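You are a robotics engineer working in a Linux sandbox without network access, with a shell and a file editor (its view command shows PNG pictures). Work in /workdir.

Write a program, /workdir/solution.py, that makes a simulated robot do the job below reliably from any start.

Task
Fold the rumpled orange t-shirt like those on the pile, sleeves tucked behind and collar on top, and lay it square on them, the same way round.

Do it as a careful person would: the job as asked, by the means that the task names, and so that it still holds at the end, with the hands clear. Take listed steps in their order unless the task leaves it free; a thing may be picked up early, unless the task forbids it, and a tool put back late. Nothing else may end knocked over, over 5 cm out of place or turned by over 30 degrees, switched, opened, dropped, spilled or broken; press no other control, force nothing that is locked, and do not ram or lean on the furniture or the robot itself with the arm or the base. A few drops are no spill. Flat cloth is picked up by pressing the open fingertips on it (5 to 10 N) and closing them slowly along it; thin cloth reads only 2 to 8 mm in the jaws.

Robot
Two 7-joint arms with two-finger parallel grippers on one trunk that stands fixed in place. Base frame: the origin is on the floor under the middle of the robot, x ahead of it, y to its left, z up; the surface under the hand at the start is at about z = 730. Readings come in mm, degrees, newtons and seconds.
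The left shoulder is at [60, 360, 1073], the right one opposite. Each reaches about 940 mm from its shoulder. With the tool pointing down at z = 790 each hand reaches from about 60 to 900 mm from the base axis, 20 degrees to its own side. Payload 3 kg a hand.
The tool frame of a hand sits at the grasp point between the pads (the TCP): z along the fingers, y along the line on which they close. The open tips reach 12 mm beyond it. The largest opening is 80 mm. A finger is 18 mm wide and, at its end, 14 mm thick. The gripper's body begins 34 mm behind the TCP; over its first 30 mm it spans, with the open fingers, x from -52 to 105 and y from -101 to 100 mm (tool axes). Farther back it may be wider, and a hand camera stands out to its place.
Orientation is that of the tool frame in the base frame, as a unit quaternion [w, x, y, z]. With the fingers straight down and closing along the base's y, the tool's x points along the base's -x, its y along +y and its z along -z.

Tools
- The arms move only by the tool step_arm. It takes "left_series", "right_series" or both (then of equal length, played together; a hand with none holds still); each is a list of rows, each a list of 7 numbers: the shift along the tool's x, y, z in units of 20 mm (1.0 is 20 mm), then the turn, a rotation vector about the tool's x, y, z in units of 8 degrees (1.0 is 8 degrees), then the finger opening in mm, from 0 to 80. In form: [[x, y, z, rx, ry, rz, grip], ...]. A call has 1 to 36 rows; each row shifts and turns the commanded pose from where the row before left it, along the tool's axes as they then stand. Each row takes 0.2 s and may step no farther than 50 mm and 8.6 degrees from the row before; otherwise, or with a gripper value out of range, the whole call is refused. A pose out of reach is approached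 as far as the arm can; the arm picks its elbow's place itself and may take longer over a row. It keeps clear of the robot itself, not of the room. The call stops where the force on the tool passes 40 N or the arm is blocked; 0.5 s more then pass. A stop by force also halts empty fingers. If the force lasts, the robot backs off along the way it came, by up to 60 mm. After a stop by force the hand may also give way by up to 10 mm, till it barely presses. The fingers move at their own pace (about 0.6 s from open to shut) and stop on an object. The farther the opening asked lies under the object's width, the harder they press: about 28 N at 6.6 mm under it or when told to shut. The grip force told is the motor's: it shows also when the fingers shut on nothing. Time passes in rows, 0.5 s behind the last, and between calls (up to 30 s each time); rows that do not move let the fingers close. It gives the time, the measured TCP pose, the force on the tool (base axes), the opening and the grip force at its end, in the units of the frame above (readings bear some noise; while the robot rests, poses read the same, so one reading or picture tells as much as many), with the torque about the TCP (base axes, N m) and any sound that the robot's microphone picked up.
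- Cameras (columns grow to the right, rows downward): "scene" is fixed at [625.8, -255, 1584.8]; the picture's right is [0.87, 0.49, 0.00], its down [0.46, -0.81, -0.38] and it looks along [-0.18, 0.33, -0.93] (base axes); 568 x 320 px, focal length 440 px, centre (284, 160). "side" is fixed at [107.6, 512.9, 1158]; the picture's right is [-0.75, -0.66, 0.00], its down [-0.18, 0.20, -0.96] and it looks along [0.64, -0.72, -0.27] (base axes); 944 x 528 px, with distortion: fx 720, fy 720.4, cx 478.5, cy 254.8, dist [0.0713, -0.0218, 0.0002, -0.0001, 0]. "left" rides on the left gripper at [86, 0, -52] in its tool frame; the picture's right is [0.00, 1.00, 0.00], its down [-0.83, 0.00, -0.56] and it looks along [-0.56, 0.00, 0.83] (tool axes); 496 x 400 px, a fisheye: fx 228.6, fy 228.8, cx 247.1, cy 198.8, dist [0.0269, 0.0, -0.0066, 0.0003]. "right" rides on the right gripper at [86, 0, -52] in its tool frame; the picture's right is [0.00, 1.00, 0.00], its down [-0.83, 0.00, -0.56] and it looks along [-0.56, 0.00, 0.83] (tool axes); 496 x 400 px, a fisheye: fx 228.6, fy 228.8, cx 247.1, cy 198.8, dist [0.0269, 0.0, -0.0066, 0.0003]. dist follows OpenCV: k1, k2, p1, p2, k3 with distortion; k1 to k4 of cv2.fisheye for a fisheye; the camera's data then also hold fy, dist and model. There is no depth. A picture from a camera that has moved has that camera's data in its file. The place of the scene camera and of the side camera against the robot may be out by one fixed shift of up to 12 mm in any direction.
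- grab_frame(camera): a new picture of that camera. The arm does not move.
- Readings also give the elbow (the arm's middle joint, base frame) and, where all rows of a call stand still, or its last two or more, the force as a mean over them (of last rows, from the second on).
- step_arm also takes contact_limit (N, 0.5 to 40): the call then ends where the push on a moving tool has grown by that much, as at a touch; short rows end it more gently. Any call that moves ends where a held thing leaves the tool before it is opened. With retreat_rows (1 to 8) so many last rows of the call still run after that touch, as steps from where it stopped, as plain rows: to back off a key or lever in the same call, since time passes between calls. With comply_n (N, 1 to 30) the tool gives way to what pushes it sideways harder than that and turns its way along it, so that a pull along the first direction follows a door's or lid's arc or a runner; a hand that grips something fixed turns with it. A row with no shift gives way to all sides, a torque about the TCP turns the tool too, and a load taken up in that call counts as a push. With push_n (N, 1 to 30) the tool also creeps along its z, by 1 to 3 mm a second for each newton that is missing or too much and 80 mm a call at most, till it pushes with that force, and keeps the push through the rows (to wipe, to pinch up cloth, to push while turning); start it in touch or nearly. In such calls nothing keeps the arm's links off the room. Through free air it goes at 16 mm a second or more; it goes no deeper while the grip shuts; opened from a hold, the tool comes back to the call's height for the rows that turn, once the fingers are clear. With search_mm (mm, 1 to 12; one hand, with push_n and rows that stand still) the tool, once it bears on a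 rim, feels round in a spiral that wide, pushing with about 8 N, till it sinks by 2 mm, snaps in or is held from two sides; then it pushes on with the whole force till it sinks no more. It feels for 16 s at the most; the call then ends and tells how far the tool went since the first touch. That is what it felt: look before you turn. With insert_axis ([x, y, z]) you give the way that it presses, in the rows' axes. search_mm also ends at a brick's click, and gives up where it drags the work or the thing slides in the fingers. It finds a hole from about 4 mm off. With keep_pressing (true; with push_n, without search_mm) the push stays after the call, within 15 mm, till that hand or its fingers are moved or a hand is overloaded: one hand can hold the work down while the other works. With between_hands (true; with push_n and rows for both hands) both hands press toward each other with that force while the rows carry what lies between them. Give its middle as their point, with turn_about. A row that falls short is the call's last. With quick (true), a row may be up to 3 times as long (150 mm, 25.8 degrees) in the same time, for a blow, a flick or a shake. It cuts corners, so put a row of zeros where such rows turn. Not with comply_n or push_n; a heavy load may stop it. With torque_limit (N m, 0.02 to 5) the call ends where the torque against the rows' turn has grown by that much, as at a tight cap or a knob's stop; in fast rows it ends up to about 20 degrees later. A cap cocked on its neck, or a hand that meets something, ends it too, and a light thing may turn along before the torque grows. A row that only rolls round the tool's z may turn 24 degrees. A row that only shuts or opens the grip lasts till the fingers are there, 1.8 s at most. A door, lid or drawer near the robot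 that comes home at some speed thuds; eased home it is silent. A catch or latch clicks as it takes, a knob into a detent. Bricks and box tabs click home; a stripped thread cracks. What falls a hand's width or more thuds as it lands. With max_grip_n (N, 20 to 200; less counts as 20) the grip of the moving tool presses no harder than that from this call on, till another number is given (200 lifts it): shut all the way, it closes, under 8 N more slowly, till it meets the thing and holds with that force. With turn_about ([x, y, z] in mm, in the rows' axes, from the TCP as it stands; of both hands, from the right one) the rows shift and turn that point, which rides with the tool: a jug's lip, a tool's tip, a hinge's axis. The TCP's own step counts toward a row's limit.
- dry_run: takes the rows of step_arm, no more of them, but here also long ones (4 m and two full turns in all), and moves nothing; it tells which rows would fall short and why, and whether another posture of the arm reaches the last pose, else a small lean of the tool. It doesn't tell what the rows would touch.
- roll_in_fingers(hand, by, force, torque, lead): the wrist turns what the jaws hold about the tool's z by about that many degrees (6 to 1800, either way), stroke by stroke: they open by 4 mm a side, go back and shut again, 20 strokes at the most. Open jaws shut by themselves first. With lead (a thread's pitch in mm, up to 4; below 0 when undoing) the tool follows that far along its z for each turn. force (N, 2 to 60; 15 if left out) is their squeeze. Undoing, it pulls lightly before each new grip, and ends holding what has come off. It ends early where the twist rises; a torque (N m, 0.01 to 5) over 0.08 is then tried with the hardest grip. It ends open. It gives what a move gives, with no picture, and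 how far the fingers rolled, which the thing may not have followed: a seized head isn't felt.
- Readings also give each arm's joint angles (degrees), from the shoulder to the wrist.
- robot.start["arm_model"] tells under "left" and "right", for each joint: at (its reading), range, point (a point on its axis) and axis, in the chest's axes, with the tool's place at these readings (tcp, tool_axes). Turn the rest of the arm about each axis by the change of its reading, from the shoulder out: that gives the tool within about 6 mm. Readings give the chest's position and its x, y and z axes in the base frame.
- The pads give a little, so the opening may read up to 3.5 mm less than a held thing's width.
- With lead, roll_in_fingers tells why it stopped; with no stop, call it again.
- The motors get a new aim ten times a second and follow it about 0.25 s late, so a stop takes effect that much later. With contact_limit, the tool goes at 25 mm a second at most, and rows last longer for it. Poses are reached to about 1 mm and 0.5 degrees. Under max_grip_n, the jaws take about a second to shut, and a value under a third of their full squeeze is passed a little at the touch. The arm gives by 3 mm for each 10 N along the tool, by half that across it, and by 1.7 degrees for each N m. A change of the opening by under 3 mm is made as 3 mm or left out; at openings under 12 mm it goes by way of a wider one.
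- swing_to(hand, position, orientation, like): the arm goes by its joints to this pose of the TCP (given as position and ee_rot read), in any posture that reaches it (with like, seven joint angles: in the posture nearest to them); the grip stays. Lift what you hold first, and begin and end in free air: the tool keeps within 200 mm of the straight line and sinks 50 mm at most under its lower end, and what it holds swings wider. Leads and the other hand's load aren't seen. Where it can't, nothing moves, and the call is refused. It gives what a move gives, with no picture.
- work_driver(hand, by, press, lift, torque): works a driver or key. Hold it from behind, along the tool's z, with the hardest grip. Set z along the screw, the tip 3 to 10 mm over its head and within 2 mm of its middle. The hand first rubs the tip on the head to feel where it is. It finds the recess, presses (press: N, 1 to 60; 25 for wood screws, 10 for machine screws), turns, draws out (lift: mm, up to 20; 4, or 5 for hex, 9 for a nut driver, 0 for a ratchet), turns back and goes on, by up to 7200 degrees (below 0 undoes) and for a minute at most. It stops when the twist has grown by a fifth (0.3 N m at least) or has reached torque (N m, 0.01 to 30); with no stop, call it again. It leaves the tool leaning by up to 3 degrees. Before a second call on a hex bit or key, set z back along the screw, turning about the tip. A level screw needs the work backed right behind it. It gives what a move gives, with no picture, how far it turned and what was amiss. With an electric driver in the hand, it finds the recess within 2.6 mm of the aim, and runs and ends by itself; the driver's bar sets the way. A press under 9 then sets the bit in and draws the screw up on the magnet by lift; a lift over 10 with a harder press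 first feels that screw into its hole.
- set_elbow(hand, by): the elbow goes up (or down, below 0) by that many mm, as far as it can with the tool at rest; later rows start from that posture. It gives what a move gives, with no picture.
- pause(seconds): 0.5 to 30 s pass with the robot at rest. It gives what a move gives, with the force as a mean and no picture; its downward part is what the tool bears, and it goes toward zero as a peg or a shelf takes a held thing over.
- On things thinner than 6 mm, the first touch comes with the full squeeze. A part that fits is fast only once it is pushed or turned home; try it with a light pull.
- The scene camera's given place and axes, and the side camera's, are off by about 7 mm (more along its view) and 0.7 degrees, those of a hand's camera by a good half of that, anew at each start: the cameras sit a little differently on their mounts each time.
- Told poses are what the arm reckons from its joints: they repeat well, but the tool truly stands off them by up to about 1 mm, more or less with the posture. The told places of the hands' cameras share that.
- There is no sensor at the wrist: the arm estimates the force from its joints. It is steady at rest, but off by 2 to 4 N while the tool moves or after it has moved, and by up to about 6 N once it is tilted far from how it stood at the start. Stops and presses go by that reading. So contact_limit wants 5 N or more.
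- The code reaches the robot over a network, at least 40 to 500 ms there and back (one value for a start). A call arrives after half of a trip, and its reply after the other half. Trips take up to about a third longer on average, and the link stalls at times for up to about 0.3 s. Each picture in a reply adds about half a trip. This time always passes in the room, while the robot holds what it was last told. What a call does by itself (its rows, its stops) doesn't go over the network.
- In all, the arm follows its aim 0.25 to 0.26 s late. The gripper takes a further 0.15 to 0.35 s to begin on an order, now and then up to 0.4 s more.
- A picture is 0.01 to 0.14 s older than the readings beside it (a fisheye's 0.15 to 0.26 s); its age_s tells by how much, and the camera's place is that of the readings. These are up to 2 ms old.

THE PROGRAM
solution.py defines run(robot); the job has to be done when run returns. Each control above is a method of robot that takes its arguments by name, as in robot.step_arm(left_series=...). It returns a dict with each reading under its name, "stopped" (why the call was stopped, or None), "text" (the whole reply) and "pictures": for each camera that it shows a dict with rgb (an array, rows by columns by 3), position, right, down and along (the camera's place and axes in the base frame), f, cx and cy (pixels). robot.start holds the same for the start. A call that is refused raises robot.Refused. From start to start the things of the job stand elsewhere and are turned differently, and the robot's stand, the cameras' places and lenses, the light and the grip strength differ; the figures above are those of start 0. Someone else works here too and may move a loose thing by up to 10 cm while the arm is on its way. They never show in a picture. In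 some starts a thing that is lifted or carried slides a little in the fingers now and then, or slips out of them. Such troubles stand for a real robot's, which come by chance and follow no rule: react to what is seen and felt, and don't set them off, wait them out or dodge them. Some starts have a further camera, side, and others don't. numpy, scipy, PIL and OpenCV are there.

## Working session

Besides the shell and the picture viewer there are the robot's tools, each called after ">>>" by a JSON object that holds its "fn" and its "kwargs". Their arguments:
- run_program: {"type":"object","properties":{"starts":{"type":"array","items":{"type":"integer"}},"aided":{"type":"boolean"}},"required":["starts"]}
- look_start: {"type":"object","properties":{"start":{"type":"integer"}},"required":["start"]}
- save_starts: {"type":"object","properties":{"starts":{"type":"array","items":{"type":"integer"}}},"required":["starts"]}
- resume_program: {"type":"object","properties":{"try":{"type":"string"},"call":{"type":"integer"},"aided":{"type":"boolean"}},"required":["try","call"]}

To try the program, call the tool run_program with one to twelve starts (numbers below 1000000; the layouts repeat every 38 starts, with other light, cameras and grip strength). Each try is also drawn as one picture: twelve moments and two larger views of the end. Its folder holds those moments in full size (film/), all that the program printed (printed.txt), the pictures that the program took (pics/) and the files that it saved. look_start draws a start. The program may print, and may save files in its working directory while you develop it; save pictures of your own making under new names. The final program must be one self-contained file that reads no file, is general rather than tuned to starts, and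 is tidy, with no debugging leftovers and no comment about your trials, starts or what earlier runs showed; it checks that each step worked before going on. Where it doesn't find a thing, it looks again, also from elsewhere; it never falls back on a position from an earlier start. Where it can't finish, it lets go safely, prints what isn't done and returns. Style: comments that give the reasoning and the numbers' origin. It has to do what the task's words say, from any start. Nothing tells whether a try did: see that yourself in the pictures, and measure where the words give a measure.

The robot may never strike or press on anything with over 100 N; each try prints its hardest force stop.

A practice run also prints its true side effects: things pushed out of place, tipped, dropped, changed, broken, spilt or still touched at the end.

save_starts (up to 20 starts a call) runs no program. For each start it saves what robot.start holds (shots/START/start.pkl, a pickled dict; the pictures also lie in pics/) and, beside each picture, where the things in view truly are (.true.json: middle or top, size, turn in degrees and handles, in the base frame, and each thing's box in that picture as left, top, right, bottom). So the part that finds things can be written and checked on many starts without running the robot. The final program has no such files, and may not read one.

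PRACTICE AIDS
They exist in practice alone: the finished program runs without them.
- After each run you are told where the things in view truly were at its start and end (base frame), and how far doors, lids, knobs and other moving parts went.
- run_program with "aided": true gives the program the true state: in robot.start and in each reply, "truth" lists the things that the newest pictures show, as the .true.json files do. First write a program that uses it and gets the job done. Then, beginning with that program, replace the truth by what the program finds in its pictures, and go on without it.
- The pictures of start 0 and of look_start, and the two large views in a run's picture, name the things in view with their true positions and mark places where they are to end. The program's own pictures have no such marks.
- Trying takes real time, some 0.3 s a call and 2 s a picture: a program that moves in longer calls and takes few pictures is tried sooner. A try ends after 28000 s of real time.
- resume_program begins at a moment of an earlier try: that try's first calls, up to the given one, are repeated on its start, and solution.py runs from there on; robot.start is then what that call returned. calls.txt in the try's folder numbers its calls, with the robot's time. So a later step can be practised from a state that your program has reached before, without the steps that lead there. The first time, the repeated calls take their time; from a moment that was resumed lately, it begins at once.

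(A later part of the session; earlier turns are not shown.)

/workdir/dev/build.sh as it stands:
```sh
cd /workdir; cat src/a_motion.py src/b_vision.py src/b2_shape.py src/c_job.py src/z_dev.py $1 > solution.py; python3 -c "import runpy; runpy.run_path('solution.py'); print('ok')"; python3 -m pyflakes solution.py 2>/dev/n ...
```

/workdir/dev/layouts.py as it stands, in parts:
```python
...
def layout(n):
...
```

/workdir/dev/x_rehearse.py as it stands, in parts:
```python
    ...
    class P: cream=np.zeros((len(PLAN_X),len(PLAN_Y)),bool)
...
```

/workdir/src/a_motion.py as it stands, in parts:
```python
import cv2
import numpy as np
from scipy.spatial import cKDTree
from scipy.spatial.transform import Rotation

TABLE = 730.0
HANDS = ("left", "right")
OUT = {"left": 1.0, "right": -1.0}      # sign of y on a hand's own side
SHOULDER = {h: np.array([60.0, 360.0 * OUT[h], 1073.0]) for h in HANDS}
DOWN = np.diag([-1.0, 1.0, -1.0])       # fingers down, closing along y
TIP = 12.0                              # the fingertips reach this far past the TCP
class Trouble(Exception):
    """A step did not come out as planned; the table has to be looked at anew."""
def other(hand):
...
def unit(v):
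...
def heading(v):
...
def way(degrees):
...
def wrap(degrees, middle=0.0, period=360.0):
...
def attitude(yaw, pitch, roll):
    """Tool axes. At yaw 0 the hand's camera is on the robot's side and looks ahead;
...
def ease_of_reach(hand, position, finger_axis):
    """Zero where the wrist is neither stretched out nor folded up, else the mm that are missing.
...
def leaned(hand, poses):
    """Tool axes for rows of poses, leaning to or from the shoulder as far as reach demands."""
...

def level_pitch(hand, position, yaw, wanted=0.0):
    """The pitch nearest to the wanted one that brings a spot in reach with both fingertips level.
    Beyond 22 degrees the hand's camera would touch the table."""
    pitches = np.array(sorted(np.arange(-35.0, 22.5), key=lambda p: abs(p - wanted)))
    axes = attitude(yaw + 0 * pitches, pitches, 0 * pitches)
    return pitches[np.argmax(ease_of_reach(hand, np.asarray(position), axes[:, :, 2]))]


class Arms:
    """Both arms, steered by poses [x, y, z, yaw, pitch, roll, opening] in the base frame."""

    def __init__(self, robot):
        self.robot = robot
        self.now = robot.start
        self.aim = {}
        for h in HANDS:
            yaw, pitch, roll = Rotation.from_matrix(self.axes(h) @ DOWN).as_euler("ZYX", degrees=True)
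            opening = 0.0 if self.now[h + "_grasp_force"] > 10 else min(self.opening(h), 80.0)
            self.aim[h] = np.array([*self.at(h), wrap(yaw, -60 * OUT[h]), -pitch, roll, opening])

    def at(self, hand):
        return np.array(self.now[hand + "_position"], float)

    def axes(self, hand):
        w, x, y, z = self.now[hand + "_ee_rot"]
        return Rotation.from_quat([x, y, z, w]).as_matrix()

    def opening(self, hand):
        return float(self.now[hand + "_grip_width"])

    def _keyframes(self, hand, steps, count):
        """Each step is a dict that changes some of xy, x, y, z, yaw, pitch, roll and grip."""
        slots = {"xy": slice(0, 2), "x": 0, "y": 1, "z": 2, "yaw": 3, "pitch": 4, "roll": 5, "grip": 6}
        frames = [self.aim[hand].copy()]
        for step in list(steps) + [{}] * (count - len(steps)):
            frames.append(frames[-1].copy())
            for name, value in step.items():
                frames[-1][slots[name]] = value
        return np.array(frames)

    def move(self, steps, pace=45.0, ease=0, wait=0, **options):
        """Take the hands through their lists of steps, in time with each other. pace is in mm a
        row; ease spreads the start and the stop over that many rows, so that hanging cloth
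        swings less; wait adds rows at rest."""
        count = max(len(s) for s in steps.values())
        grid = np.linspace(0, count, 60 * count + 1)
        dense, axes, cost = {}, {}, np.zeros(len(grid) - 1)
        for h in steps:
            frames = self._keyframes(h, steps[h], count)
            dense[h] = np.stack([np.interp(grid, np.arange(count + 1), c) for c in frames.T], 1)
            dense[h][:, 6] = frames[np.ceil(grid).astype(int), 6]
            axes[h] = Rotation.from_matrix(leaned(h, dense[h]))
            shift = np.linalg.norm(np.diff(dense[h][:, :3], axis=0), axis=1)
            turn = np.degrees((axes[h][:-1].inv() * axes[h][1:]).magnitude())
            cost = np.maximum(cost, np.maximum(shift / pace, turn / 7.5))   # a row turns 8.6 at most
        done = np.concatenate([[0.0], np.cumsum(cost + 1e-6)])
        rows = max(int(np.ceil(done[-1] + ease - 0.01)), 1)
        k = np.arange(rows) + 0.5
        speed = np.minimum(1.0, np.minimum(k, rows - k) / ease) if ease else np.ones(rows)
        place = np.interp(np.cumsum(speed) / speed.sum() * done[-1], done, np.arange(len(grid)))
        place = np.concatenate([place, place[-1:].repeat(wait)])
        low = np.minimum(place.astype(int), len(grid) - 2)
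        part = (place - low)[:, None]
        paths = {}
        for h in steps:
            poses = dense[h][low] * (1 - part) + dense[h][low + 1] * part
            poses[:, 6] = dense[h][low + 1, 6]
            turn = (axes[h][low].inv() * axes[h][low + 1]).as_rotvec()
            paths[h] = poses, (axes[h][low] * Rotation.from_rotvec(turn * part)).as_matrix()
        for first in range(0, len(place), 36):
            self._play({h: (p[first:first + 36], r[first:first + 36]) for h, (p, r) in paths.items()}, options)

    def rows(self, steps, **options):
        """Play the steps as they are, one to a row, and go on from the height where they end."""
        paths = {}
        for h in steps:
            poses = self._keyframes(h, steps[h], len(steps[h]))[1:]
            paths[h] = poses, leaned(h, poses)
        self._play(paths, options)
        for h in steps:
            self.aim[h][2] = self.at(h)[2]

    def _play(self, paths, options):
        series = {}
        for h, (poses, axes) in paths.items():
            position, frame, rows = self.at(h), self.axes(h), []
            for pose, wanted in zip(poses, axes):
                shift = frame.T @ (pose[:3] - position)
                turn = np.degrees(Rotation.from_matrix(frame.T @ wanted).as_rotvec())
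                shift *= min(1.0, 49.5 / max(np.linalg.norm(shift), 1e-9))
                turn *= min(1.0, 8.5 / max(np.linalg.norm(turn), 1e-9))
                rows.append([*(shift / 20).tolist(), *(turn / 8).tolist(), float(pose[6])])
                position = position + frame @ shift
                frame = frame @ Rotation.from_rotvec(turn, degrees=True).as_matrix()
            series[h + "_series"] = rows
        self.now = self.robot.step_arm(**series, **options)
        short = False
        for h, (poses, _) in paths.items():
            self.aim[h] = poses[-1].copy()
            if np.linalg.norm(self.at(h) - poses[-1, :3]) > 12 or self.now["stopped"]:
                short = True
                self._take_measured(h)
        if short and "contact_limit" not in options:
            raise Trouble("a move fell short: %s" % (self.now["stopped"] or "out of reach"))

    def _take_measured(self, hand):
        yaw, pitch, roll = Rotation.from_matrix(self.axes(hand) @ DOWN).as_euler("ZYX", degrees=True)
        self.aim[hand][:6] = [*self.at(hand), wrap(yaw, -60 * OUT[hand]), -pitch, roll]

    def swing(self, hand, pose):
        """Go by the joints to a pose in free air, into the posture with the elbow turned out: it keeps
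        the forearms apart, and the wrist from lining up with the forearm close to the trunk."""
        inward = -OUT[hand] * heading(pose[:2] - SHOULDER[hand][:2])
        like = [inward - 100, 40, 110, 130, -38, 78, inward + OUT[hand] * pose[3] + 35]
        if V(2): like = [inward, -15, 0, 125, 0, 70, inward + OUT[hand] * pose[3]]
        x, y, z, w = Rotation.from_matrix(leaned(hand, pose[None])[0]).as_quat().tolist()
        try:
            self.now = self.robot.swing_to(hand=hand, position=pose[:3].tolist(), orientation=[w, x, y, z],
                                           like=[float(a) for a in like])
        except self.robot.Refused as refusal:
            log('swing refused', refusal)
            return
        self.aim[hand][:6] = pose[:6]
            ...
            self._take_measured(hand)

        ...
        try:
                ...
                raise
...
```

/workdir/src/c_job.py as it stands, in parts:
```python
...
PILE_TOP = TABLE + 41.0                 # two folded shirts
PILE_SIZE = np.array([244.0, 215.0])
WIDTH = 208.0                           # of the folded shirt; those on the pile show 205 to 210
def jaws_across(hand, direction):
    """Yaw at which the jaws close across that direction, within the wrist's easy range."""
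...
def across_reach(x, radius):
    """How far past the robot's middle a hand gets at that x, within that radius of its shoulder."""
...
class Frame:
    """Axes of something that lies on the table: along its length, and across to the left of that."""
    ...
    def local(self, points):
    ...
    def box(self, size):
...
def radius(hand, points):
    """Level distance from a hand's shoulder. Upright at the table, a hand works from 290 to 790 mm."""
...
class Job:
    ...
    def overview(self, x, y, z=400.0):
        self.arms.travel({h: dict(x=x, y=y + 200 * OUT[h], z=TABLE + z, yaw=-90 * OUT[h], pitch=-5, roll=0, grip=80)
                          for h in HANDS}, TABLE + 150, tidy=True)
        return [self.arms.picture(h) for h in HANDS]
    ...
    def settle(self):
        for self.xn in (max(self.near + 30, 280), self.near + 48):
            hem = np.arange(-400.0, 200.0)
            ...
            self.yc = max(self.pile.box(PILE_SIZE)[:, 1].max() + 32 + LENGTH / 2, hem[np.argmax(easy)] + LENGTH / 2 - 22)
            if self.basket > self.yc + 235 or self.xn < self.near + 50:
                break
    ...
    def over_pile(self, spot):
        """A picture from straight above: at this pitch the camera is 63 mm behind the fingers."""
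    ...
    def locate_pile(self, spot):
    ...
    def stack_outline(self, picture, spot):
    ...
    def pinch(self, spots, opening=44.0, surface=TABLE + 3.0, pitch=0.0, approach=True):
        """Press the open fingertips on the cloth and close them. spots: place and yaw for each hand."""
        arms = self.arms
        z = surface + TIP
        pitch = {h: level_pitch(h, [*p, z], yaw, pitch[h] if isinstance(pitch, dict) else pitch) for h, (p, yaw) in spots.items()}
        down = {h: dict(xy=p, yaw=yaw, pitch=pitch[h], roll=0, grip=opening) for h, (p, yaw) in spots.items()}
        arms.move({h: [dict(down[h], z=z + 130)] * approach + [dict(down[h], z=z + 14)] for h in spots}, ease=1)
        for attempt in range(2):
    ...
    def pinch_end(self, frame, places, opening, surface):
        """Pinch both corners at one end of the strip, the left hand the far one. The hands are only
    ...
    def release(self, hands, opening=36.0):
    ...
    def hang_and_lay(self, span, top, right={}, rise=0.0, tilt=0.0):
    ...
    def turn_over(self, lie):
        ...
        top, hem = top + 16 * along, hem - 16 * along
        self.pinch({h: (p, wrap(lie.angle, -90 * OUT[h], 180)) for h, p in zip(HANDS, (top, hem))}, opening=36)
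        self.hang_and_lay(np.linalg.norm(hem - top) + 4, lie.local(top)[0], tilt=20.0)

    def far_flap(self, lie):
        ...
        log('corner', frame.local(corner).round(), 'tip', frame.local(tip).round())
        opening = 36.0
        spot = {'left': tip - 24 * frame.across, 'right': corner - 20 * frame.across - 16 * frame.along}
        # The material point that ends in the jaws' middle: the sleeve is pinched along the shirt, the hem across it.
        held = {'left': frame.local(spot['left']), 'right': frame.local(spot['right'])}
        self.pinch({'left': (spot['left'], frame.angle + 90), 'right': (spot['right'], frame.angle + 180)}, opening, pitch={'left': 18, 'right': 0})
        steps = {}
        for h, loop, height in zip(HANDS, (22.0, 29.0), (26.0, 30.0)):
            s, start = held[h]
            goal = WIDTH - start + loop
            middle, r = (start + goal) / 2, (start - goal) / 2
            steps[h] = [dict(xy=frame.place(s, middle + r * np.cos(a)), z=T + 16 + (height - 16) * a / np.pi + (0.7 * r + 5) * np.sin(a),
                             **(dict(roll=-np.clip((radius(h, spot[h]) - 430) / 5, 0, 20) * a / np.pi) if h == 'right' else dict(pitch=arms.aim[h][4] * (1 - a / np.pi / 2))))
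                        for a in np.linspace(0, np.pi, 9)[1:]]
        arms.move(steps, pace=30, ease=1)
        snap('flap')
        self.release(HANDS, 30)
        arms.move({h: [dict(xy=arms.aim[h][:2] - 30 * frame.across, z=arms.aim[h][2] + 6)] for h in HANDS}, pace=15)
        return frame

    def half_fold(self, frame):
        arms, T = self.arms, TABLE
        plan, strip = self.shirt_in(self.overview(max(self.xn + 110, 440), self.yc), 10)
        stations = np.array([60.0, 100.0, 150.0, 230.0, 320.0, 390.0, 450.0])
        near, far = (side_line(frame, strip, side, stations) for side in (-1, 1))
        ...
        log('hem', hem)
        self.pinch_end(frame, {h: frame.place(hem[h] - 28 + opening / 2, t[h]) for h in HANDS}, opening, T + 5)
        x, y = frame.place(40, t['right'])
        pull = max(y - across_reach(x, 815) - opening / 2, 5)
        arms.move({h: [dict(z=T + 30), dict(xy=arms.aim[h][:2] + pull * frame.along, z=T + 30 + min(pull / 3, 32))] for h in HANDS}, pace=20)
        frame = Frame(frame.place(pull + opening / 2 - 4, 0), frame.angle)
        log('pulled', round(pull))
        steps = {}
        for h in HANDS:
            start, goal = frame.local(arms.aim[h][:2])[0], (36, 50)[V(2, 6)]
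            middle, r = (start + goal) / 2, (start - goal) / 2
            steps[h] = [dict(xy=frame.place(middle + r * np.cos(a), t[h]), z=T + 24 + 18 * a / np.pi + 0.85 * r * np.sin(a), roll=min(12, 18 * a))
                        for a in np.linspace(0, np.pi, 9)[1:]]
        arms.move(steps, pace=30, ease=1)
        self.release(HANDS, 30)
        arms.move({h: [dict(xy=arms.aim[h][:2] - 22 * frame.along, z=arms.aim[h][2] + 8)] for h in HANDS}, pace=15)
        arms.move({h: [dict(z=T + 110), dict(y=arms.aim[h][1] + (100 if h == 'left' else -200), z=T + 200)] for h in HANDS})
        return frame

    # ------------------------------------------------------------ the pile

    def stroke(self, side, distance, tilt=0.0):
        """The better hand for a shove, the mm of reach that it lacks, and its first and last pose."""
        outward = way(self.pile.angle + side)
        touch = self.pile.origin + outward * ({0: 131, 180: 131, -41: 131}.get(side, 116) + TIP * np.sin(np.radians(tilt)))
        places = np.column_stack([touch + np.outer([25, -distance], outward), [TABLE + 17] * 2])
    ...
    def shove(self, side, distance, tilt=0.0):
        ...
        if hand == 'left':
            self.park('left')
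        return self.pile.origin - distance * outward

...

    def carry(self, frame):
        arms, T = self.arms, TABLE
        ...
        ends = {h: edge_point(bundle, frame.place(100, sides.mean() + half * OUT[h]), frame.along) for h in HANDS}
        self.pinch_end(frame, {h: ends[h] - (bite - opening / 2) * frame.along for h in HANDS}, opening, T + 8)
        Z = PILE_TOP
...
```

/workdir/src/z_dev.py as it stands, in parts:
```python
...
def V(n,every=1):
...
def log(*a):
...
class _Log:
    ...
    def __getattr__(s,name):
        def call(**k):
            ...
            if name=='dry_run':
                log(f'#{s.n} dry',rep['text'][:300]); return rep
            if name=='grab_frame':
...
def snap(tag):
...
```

```bash
cd /workdir && cp src/c_job.py dev/c_job_014.py && cp src/a_motion.py dev/a_motion_014.py && python3 - <<'E'
a=open('src/a_motion.py').read()
i=a.index("class Arms:")
a=a[:i].replace("import cv2\n","import itertools\nimport re\n\nimport cv2\n")+'''class Arms:
    """Both arms, steered by poses [x, y, z, yaw, pitch, roll, opening] in the base frame."""

    def __init__(self, robot):
        self.robot = robot
        self.now = robot.start
        self.script = None              # while a list, moves are noted in it and not made
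        self.aim = {}
        for h in HANDS:
            self.aim[h] = np.full(7, 0.0 if self.now[h + "_grasp_force"] > 10 else min(self.opening(h), 80.0))
            self._take_measured(h)

    def at(self, hand):
        return np.array(self.now[hand + "_position"], float)

    def axes(self, hand):
        w, x, y, z = self.now[hand + "_ee_rot"]
        return Rotation.from_quat([x, y, z, w]).as_matrix()

    def opening(self, hand):
        return float(self.now[hand + "_grip_width"])

    def picture(self, hand):
        return self.robot.grab_frame(camera=hand)["pictures"][hand]

    def _take_measured(self, hand):
        yaw, pitch, roll = Rotation.from_matrix(self.axes(hand) @ DOWN).as_euler("ZYX", degrees=True)
        self.aim[hand][:6] = [*self.at(hand), wrap(yaw, -60 * OUT[hand]), -pitch, roll]

    def _keyframes(self, hand, steps, count):
        """Each step is a dict that changes the pose, or some of xy, x, y, z, yaw, pitch, roll and grip."""
        slots = {"pose": slice(0, 7), "xy": slice(0, 2), "x": 0, "y": 1, "z": 2, "yaw": 3, "pitch": 4, "roll": 5, "grip": 6}
        frames = [self.aim[hand].copy()]
        for step in list(steps) + [{}] * (count - len(steps)):
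            frames.append(frames[-1].copy())
            for name, value in step.items():
                frames[-1][slots[name]] = value
        return np.array(frames)

    def move(self, steps, pace=45.0, ease=0, wait=0, **options):
        """Take the hands through their lists of steps, in time with each other. pace is in mm a
        row; ease spreads the start and the stop over that many rows, so that hanging cloth
        swings less; wait adds rows at rest."""
        count = max(len(s) for s in steps.values())
        frames = {h: self._keyframes(h, steps.get(h, []), count) for h in HANDS}
        if self.script is not None:
            self.script += [{h: frames[h][k + 1] for h in HANDS} for k in range(count)]
            self.aim = {h: frames[h][-1].copy() for h in HANDS}
            return
        grid = np.linspace(0, count, 60 * count + 1)
        dense, axes, cost = {}, {}, np.zeros(len(grid) - 1)
        for h in steps:
            dense[h] = between(frames[h], grid)
            axes[h] = Rotation.from_matrix(leaned(h, dense[h]))
            shift = np.linalg.norm(np.diff(dense[h][:, :3], axis=0), axis=1)
            turn = np.degrees((axes[h][:-1].inv() * axes[h][1:]).magnitude())
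            cost = np.maximum(cost, np.maximum(shift / pace, turn / 7.5))   # a row turns 8.6 at most
        done = np.concatenate([[0.0], np.cumsum(cost + 1e-6)])
        rows = max(int(np.ceil(done[-1] + ease - 0.01)), 1)
        k = np.arange(rows) + 0.5
        speed = np.minimum(1.0, np.minimum(k, rows - k) / ease) if ease else np.ones(rows)
        place = np.interp(np.cumsum(speed) / speed.sum() * done[-1], done, np.arange(len(grid)))
        place = np.concatenate([place, place[-1:].repeat(wait)])
        paths = {h: (between(frames[h], place / 60), Slerp(np.arange(len(grid)), axes[h])(place).as_matrix()) for h in steps}
        for first in range(0, len(place), 36):
            self._play({h: (p[first:first + 36], r[first:first + 36]) for h, (p, r) in paths.items()}, options)

    def rows(self, steps, **options):
        """Play the steps as they are, one to a row, and go on from the height where they end."""
        poses = {h: self._keyframes(h, steps[h], len(steps[h]))[1:] for h in steps}
        self._play({h: (p, leaned(h, p)) for h, p in poses.items()}, options)
        for h in steps:
            self.aim[h][2] = self.at(h)[2]

    def _series(self, paths, longest=(49.5, 8.5)):
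        """Rows, each in the tool's axes as the row before leaves them."""
        series = {}
        for h, (poses, axes) in paths.items():
            position, frame, rows = self.at(h), self.axes(h), []
            for pose, wanted in zip(poses, axes):
                shift = frame.T @ (pose[:3] - position)
                turn = np.degrees(Rotation.from_matrix(frame.T @ wanted).as_rotvec())
                shift *= min(1.0, longest[0] / max(np.linalg.norm(shift), 1e-9))
                turn *= min(1.0, longest[1] / max(np.linalg.norm(turn), 1e-9))
                rows.append([*(shift / 20).tolist(), *(turn / 8).tolist(), float(pose[6])])
                position = position + frame @ shift
                frame = frame @ Rotation.from_rotvec(turn, degrees=True).as_matrix()
            series[h + "_series"] = rows
        return series

    def _play(self, paths, options):
        self.now = self.robot.step_arm(**self._series(paths), **options)
        short = False
        for h, (poses, _) in paths.items():
            self.aim[h] = poses[-1].copy()
            if np.linalg.norm(self.at(h) - poses[-1, :3]) > 12 or self.now["stopped"]:
                short = True
                self._take_measured(h)
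        if short:
            raise Trouble("a move fell short: %s" % (self.now["stopped"] or "out of reach"))

    def swing(self, hand, pose, elbow):
        """Go by the joints to a pose in free air, with the elbow from upright (0) to turned out (1).
        Turned out, it keeps the forearms apart, and the wrist from lining up with the forearm."""
        inward = -OUT[hand] * heading(pose[:2] - SHOULDER[hand][:2])
        like = [inward - 60 * elbow, 55 * elbow, 75 * elbow, 125, -60 * elbow, 55, inward + OUT[hand] * pose[3] + 20 * elbow]
        x, y, z, w = Rotation.from_matrix(leaned(hand, pose[None])[0]).as_quat().tolist()
        try:
            self.now = self.robot.swing_to(hand=hand, position=pose[:3].tolist(), orientation=[w, x, y, z],
                                           like=[float(a) for a in like])
        except self.robot.Refused as refusal:
            log('swing refused', refusal)
            return
        self.aim[hand][:6] = pose[:6]
        if np.linalg.norm(self.at(hand) - pose[:3]) > 12 or self.now["stopped"]:
            self._take_measured(hand)

    def travel(self, goals, clear=TABLE + 200.0, upright=True):
        """Take empty hands up and over to poses in free air. An arm that has wound itself up goes
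        by its joints instead, and so does one whose elbow has strayed from upright."""
        poses = {h: self._keyframes(h, [goals[h]], 1)[-1] for h in goals}
        try:
            self.move({h: [dict(z=max(self.aim[h][2], clear)), goals[h]] for h in goals})
        except Trouble:
            if "force" in str(self.now["stopped"]):
                raise
        for h in goals:
            if np.linalg.norm(self.at(h) - poses[h][:3]) > 12 or (upright and abs(self.now[h + "_joint angles"][2]) > 35):
                self.swing(h, poses[h], 0.0)
        if any(np.linalg.norm(self.at(h) - poses[h][:3]) > 12 for h in goals):
            self.move({h: [goals[h]] for h in goals})

    def perform(self, act, hands=HANDS, elbow=0.0):
        """Carry out the moves of act, whose first pose is in free air. An arm cannot change its
        posture while it holds cloth, so a dry run first picks elbows that get through all of them."""
        aim, self.script = {h: self.aim[h].copy() for h in HANDS}, []
        try:
            act()
        finally:
            script, self.script, self.aim = self.script, None, aim
        frames = {h: np.array([s[h] for s in script]) for h in hands}
        self.travel({h: dict(pose=frames[h][0]) for h in hands}, upright=not elbow)
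        places = np.linspace(0, len(script) - 1, 36 // (len(script) - 1) * (len(script) - 1) + 1)[1:]
        paths = {h: (between(frames[h], places), leaned(h, between(frames[h], places))) for h in hands}
        posture, got = dict.fromkeys(hands, 0.0), {}

        def adopt(elbows):
            for h, e in zip(hands, elbows):
                if posture[h] != e:
                    self.swing(h, frames[h][0], e)
                    posture[h] = e

        for elbows in sorted(itertools.product((0.0, 0.5, 1.0), repeat=len(hands)), key=lambda e: np.abs(np.subtract(e, elbow)).sum()):
            adopt(elbows)
            text = self.robot.dry_run(**self._series(paths, (np.inf, np.inf)))["text"]
            got[elbows] = min([int(row) for row in re.findall(r"row (\\d+):", text)], default=np.inf)
            if got[elbows] == np.inf:
                break
        adopt(max(got, key=got.get))
        log('PERFORM', act.__qualname__.split('.')[1], len(places), got)
        act()
'''
a=a.replace("from scipy.spatial.transform import Rotation\n","from scipy.spatial.transform import Rotation, Slerp\n")
a=a.replace('''def level_pitch(''','''def between(frames, places):
    """Poses at fractional places in a list of them; the fingers take each opening at once."""
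    poses = np.stack([np.interp(places, np.arange(len(frames)), c) for c in frames.T], 1)
    poses[:, 6] = frames[np.ceil(places - 1e-6).astype(int), 6]
    return poses


def level_pitch(''')
open('src/a_motion.py','w').write(a)

c=open('src/c_job.py').read()
c=c.replace(", tidy=True","")
c=c.replace("for self.xn in (max(self.near + 30, 280), self.near + 48):","for self.xn in (max(self.near + 30, 330), min(max(self.near + 30, 330), self.near + 48)):")
c=c.replace("if self.basket > self.yc + 235 or self.xn < self.near + 50:","if self.basket > self.yc + 235:")
c=c.replace('''        arms = self.arms
        try:
            arms.rows(''','''        arms = self.arms
        if arms.script is not None:
            return True
        try:
            arms.rows(''')
# turn over
c=c.replace('''        self.pinch({h: (p, wrap(lie.angle, -90 * OUT[h], 180)) for h, p in zip(HANDS, (top, hem))}, opening=36)
        self.hang_and_lay(np.linalg.norm(hem - top) + 4, lie.local(top)[0], tilt=20.0)
''','''
        def act():
            self.pinch({h: (p, wrap(lie.angle, -90 * OUT[h], 180)) for h, p in zip(HANDS, (top, hem))}, opening=36)
            self.hang_and_lay(np.linalg.norm(hem - top) + 4, lie.local(top)[0], tilt=20.0)

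        self.arms.perform(act)
''')
i=c.index("        opening = 36.0\n        spot = {'left': tip"); j=c.index("    def half_fold")
c=c[:i]+'''        spot = {'left': tip - 24 * frame.across, 'right': corner - 20 * frame.across - 16 * frame.along}
        if spot['left'][1] + 115 > self.basket:
            spot['left'] -= max(spot['left'][0] - self.near - 372, 0) * frame.across

        def act():
            self.pinch({'left': (spot['left'], frame.angle + 90), 'right': (spot['right'], frame.angle + 180)}, 36.0, pitch={'left': 18, 'right': 0})
            steps = {}
            for h, loop, height in zip(HANDS, (22.0, 29.0), (26.0, 30.0)):
                s, start = frame.local(spot[h])
                goal = WIDTH - start + loop
                middle, r = (start + goal) / 2, (start - goal) / 2
                steps[h] = [dict(xy=frame.place(s, middle + r * np.cos(a)), z=T + 16 + (height - 16) * a / np.pi + (0.7 * r + 5) * np.sin(a),
                                 **(dict(roll=-np.clip((radius(h, spot[h]) - 430) / 5, 0, 20) * a / np.pi) if h == 'right' else dict(pitch=arms.aim[h][4] * (1 - a / np.pi / 2))))
                            for a in np.linspace(0, np.pi, 9)[1:]]
            arms.move(steps, pace=30, ease=1)
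            self.release(HANDS, 30)
            arms.move({h: [dict(xy=arms.aim[h][:2] - 30 * frame.across, z=arms.aim[h][2] + 6)] for h in HANDS}, pace=15)

        arms.perform(act)
        return frame

'''+c[j:]
i=c.index("        self.pinch_end(frame, {h: frame.place(hem[h]"); j=c.index("    # ------------------------------------------------------------ the pile")
c=c[:i]+'''        x, y = frame.place(40, t['right'])
        pull = max(y - across_reach(x, 815) - opening / 2, 5)
        pulled = Frame(frame.place(pull + opening / 2 - 4, 0), frame.angle)
        log('pulled', round(pull))

        def act():
            self.pinch_end(frame, {h: frame.place(hem[h] - 28 + opening / 2, t[h]) for h in HANDS}, opening, T + 5)
            arms.move({h: [dict(z=T + 30), dict(xy=arms.aim[h][:2] + pull * frame.along, z=T + 30 + min(pull / 3, 32))] for h in HANDS}, pace=20)
            steps = {}
            for h in HANDS:
                start, goal = pulled.local(arms.aim[h][:2])[0], (36, 50)[V(2, 6)]
                middle, r = (start + goal) / 2, (start - goal) / 2
                steps[h] = [dict(xy=pulled.place(middle + r * np.cos(a), t[h]), z=T + 24 + 18 * a / np.pi + 0.85 * r * np.sin(a), roll=min(12, 18 * a))
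                            for a in np.linspace(0, np.pi, 9)[1:]]
            arms.move(steps, pace=30, ease=1)
            self.release(HANDS, 30)
            arms.move({h: [dict(xy=arms.aim[h][:2] - 22 * frame.along, z=arms.aim[h][2] + 8)] for h in HANDS}, pace=15)
            arms.move({h: [dict(z=T + 110), dict(y=arms.aim[h][1] + (100 if h == 'left' else -200), z=T + 200)] for h in HANDS})

        arms.perform(act, elbow=1.0)
        return pulled

'''+c[j:]
i=c.index("    def stroke(self"); j=c.index("    def carry(self")
c=c[:i]+'''    def stroke(self, pile, side, distance, tilt):
        """A shove from the side that lies that many degrees round from the pile's collar: the better
        hand for it, the mm of reach that it lacks, its first and last place, and the pile after it."""
        outward = way(pile.angle + side)
        touch = pile.origin + outward * ((116 if abs(side) == 90 else 131) + TIP * np.sin(np.radians(tilt)))
        places = np.column_stack([touch + np.outer([25, -distance], outward), [TABLE + 17] * 2])
        fingers = attitude(heading(-outward), tilt, 0.0)[:, 2]
        lack = {h: -ease_of_reach(h, places, fingers).min() for h in HANDS}
        lack['left'] += 1 + max(-200 - places[:, 1].min(), 0)       # farther over, its forearm meets the trunk
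        hand = min(lack, key=lack.get)
        return hand, lack[hand], places, Frame(pile.origin - distance * outward, pile.angle)

    def route(self, choices, fault, tilt):
        """The cheapest of those lists of shoves; fault rates where the pile ends, in mm."""
        def end(legs):
            return Frame(self.pile.origin - sum(d * way(self.pile.angle + side) for side, d in legs), self.pile.angle)

        best = (np.inf, None)
        for cost, legs in sorted((20 * fault(end(legs)) + sum(d + 70 for _, d in legs), legs) for legs in choices):
            if cost >= best[0]:
                break
            pile = self.pile
            for leg in legs:
                _, lack, _, pile = self.stroke(pile, *leg, tilt)
                cost += 10 * (lack + max(self.near + 70 - pile.origin[0], 0))
            best = min(best, (cost, legs))
        log('route', round(best[0]), best[1])
        return best[1]

    def shove(self, side, distance, tilt=0.0):
        """Slide the pile with both open fingertips; at the far right corner, that goes between them."""
        arms = self.arms
        hand, lack, (first, last), after = self.stroke(self.pile, side, distance, tilt)
        log('shove', side, round(distance), hand, round(lack), first.round())
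        push = unit(last - first)[:2]
        yaw = jaws_across(hand, push)

        def act():
            arms.move({hand: [dict(xy=first[:2], z=TABLE + 200, yaw=yaw, pitch=tilt * np.sign(way(yaw) @ push), roll=0, grip=80),
                              dict(z=first[2])]}, pace=30, ease=2)
            arms.move({hand: [dict(xy=last[:2])]}, pace=12, ease=1)
            arms.move({hand: [dict(xy=last[:2] - 25 * push, z=last[2] + 10), dict(z=TABLE + 200)]})

        if hand == 'left':
            self.park('right')
        arms.perform(act, [hand])
        if hand == 'left':
            self.park('left')
        return after.origin

    def park(self, hand):
        self.arms.travel({hand: dict(x=430, y=560 * OUT[hand], z=TABLE + 400, yaw=-90 * OUT[hand], pitch=0, roll=0)})

    def bring_pile(self, fold_y):
        """Slide the pile as little as is needed for both hands to work over it."""
        shoves = [(side, d) for side in (-41, 0, -90, 180) for d in range(40, 300, 20)]
        choices = [[]] + [[a] for a in shoves] + [[a, b] for a in shoves for b in shoves if a[0] != b[0]]

        def fault(pile):
            left, right = pile.place(-105, 85), pile.place(-105, -85)
            missing = [radius('left', pile.place(150, 85)) - 870, 295 - radius('right', right),
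                       (left - right) @ unit(SHOULDER['right'][:2] - right) - 95,
                       pile.box(PILE_SIZE)[:, 1].max() + 50 - fold_y, self.near + 100 - pile.origin[0]]
            slack = 15.0 * np.any(pile.origin != self.pile.origin)
            return np.sum(np.maximum(np.add(missing, slack), 0))

        for _ in range(4):
            legs = self.route(choices, fault, 0.0)
            if not legs:
                return
            self.home = self.home or self.pile
            self.locate_pile(self.shove(*legs[0]))

    def return_pile(self, picture):
        if self.home is None:
            return
        seen = self.stack_outline(picture, self.pile.origin)
        bias, twist = self.pile.origin - seen.origin, self.pile.angle - seen.angle
        for _ in range(5):
            along, across = self.pile.local(self.home.origin)
            log('return', round(along), round(across), round(self.pile.angle - self.home.angle, 1))
            a, b = (180 if along > 0 else 0, abs(along)), (90 if across < 0 else -90, abs(across))
            legs = self.route([[], [a], [b], [a, b], [b, a]], lambda p: max(np.linalg.norm(p.origin - self.home.origin) - 18, 0), 20.0)
            if not legs:
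                self.home = None
                return
            spot = self.shove(*legs[0], 20.0)
            seen = self.stack_outline(self.over_pile(spot), spot)
            self.pile = Frame(seen.origin + bias, seen.angle + twist)

'''+c[j:]
i=c.index("        self.pinch_end(frame, {h: ends[h]"); j=c.index("        self.park('left')\n        picture = self.over_pile(pile.origin)")
c=c[:i]+'''        spots = {h: ends[h] - (bite - opening / 2) * frame.along for h in HANDS}
        start, Z = (spots['left'] + spots['right']) / 2, PILE_TOP

        def both(middle, z, angle, roll=0.0):
            return {h: dict(xy=middle + half * OUT[h] * way(angle + 90), z=z, yaw=angle - 90 * OUT[h], roll=roll * OUT[h]) for h in HANDS}

        def follow(stops, **options):
            arms.move({h: [stop[h] for stop in stops] for h in HANDS}, **options)

        def act():
            self.pinch_end(frame, spots, opening, T + 8)
            lift = [both(start - back * frame.along, T + z, frame.angle) for back, z in ((10, 70), (70, 190), (110, 260), (120, 310))]
            first = (135, 155)[V(2, 4)]
            high, over = start - 120 * frame.along, pile.place(first, 0)
            turn = [both(high + k * (over - high), Z + 270, frame.angle + k * wrap(pile.angle - frame.angle)) for k in np.linspace(0, 1, 7)[1:]]
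            follow(lift + turn, pace=30, ease=2, wait=4)
            if arms.script is None: snap('carry')
            tilt = min((0, 15, 30)[V(3)], max(radius('right', pile.place(-100, -85)) - 310, 0) / 4)
            follow([both(pile.place(s, 0), Z + z, pile.angle, tilt * k) for s, z, k in ((first - 6, 250, 0), (-60, 65, 0.7), (-100, 28, 1))], pace=22, ease=1)
            if arms.script is None: snap('placed')
            self.release(HANDS, 44)
            follow([both(pile.place(-125, 0), Z + 60, pile.angle, tilt), both(pile.place(-135, 0), Z + 130, pile.angle, tilt / 2)], pace=25)
            arms.move({h: [dict(y=arms.aim[h][1] + 120 * OUT[h], z=T + 260, roll=0)] for h in HANDS})

        arms.perform(act, elbow=1.0)
'''+c[j:]
open('src/c_job.py','w').write(c)
z=open('src/z_dev.py').read()
z=z.replace("log(f'#{s.n} dry',rep['text'][:300]); return rep","log(f'#{s.n} dry',rep['text'].split(chr(10))[0][:200] if 'other arm' in rep['text'] else rep['text'][:300].replace(chr(10),' ')); return rep")
open('src/z_dev.py','w').write(z)
E
sh dev/build.sh dev/x_rehearse.py
cat > dev/fails.sh <<'E'
cd /workdir; for d in $(ls -d runs/$1_start* | sort -V); do echo "== $d"; grep -E -B${2:-1} "^(FAIL|TRAVELSHORT|swing refused|.*Trouble|.*Error)" $d/log.txt | grep -v '^--' | grep -v ^FAIL| sed 's/out of reach, approached as far as the arm can://; s/(1 is at the shoulder)//; s/(the readings are.*//; s/F\[[^]]*\] w[0-9.]* //g' | cut -c1-250 | head -${3:-6}; grep -E "^(near [0-9]|shove|return|PERFORM)" $d/log.txt | grep -vE "PERFORM [a-z_]* [0-9]* \{\([0-9., ]*\): inf\}" | sed 's/\.0//g; s/, /,/g' | tr '\n' ';'; echo; done
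E
cat > dev/fake2.py <<'E'
"offline smoke test: an ideal robot, scripted cloth"
import sys,pickle,runpy,numpy as np,os
from scipy.spatial.transform import Rotation as R
sys.path.insert(0,'/workdir/dev'); from layouts import layout
n=int(sys.argv[1]); os.makedirs('/tmp/f',exist_ok=True); os.chdir('/tmp/f'); open('log.txt','w')
class Robot:
    class Refused(Exception): pass
    def __init__(s): s.start=pickle.load(open(f'/workdir/shots/{n}/start.pkl','rb')); s.s=dict(s.start,stopped=None,text='',t=0)
    def step_arm(s,**k):
        for h in('left','right'):
            if h+'_series' not in k: continue
            w,x,y,z=s.s[h+'_ee_rot']; r=R.from_quat([x,y,z,w]); p=np.array(s.s[h+'_position']); assert len(k[h+'_series'])<=36
            for row in k[h+'_series']: p=p+r.apply(np.array(row[:3])*20); r=r*R.from_rotvec(np.array(row[3:6])*8,degrees=True)
            x,y,z,w=r.as_quat(); s.s.update({h+'_position':p,h+'_ee_rot':[w,x,y,z],h+'_grip_width':row[6] or 4})
        return dict(s.s)
    def swing_to(s,hand,position,orientation,like): s.s.update({hand+'_position':position,hand+'_ee_rot':orientation}); return dict(s.s)
    def dry_run(s,**k): assert all(len(v)<=36 for v in k.values()); return dict(text='')
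    def grab_frame(s,camera): return dict(pictures=s.start['pictures'])
g=runpy.run_path('/workdir/solution.py'); G=g['run'].__globals__; G.update(g); J=G['Job']; F=G['Frame']
L=layout(n); P=L['folded orange t-shirt761']; near=dict(zip(range(38),[340,432,456,280,324,380,186,386,296,342,190,488,300,335,240,336,384,190,240,404,386,450,390,284,290,246,240,294,190,238,388,342,390,406,400,336,382,346]))[n]
def survey(s):
    s.near=near; s.pile=F(P['centre'][:2],P['yaw']+90); s.basket=s.pile.box(G['PILE_SIZE'])[:,1].max()+480; s.settle(); G['log']('near',near,'yc',s.yc,'xn',s.xn); return [s.arms.robot.start['pictures'][h] for h in('left','right')]
J.survey=survey
J.locate_pile=lambda s,spot:setattr(s,'pile',F(spot,s.pile.angle))
J.stack_outline=lambda s,pic,spot:F(spot,s.pile.angle)
g['run'](Robot())
print(n,*[l.strip() for l in open('log.txt') if l.startswith(('near ','route','Trace','  ')) or 'Error' in l or 'FAIL' in l],sep=' | ')
E
for n in 0 6 10 11 13 17 28; do python3 dev/fake2.py $n 2>&1 | tail -3 | sed 's/np.float64//g; s/\(\.[0-9]\)[0-9]*/\1/g'| cut -c1-700; done
```

```text
ok
0 | near 340 yc 30.6 xn 370 | near edge [-103.0, -103.0, -103.0, -103.0, -103.0, -103.0, -103.0, -103.0, -103.0, -103.0, -103.0] | route 230 [(-41, 160)] | route 0 [] | route 366 [(90, (104.9)), (180, (120.7))] | route 191 [(180, (120.7))] | route 0 []
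6 | near 186 yc 94.0 xn 234 | near edge [-103.0, -103.0, -103.0, -103.0, -103.0, -103.0, -103.0, -103.0, -103.0, -103.0, -103.0] | route 270 [(-90, 200)] | route 0 [] | route 270 [(90, (200.0))] | route 0 []
10 | near 190 yc 90.0 xn 238 | near edge [-103.0, -103.0, -103.0, -103.0, -103.0, -103.0, -103.0, -103.0, -103.0, -103.0, -103.0] | route 353 [(-90, 120), (180, 80)] | route 163 [(180, 80)] | route 0 [] | route 340 [(0, (79.9)), (90, (120.0))] | route 190 [(90, (120.0))] | route 0 []
11 | near 488 yc 194.0 xn 518 | near edge [-103.0, -103.0, -103.0, -103.0, -103.0, -103.0, -103.0, -103.0, -103.0, -103.0, -103.0] | route 1280 [(-41, 100), (0, 180)] | route 985 [(0, 180)] | route 0 [] | route 461 [(90, (65.6)), (180, (255.4))] | route 325 [(180, (255.4))] | route 0 []
13 | near 335 yc 10.0 xn 365 | near edge [-104.0, -104.0, -104.0, -104.0, -104.0, -104.0, -104.0, -104.0, -104.0, -104.0, -104.0] | route 350 [(-90, 280)] | route 0 [] | route 350 [(90, (280.0))] | route 0 []
17 | near 190 yc 90.0 xn 238 | near edge [-103.0, -103.0, -103.0, -103.0, -103.0, -103.0, -103.0, -103.0, -103.0, -103.0, -103.0] | route 765 [(180, 80), (-90, 120)] | route 208 [(-90, 120)] | route 0 [] | route 340 [(0, (80.0)), (90, (120.0))] | route 190 [(90, (119.9))] | route 0 []
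28 | near 190 yc 197.5 xn 238 | near edge [-103.0, -103.0, -103.0, -103.0, -103.0, -103.0, -103.0, -103.0, -103.0, -103.0, -103.0] | route 190 [(-90, 120)] | route 0 [] | route 190 [(90, (120.0))] | route 0 []
```

```bash
cd /workdir && sh dev/build.sh
```

```text
ok
```

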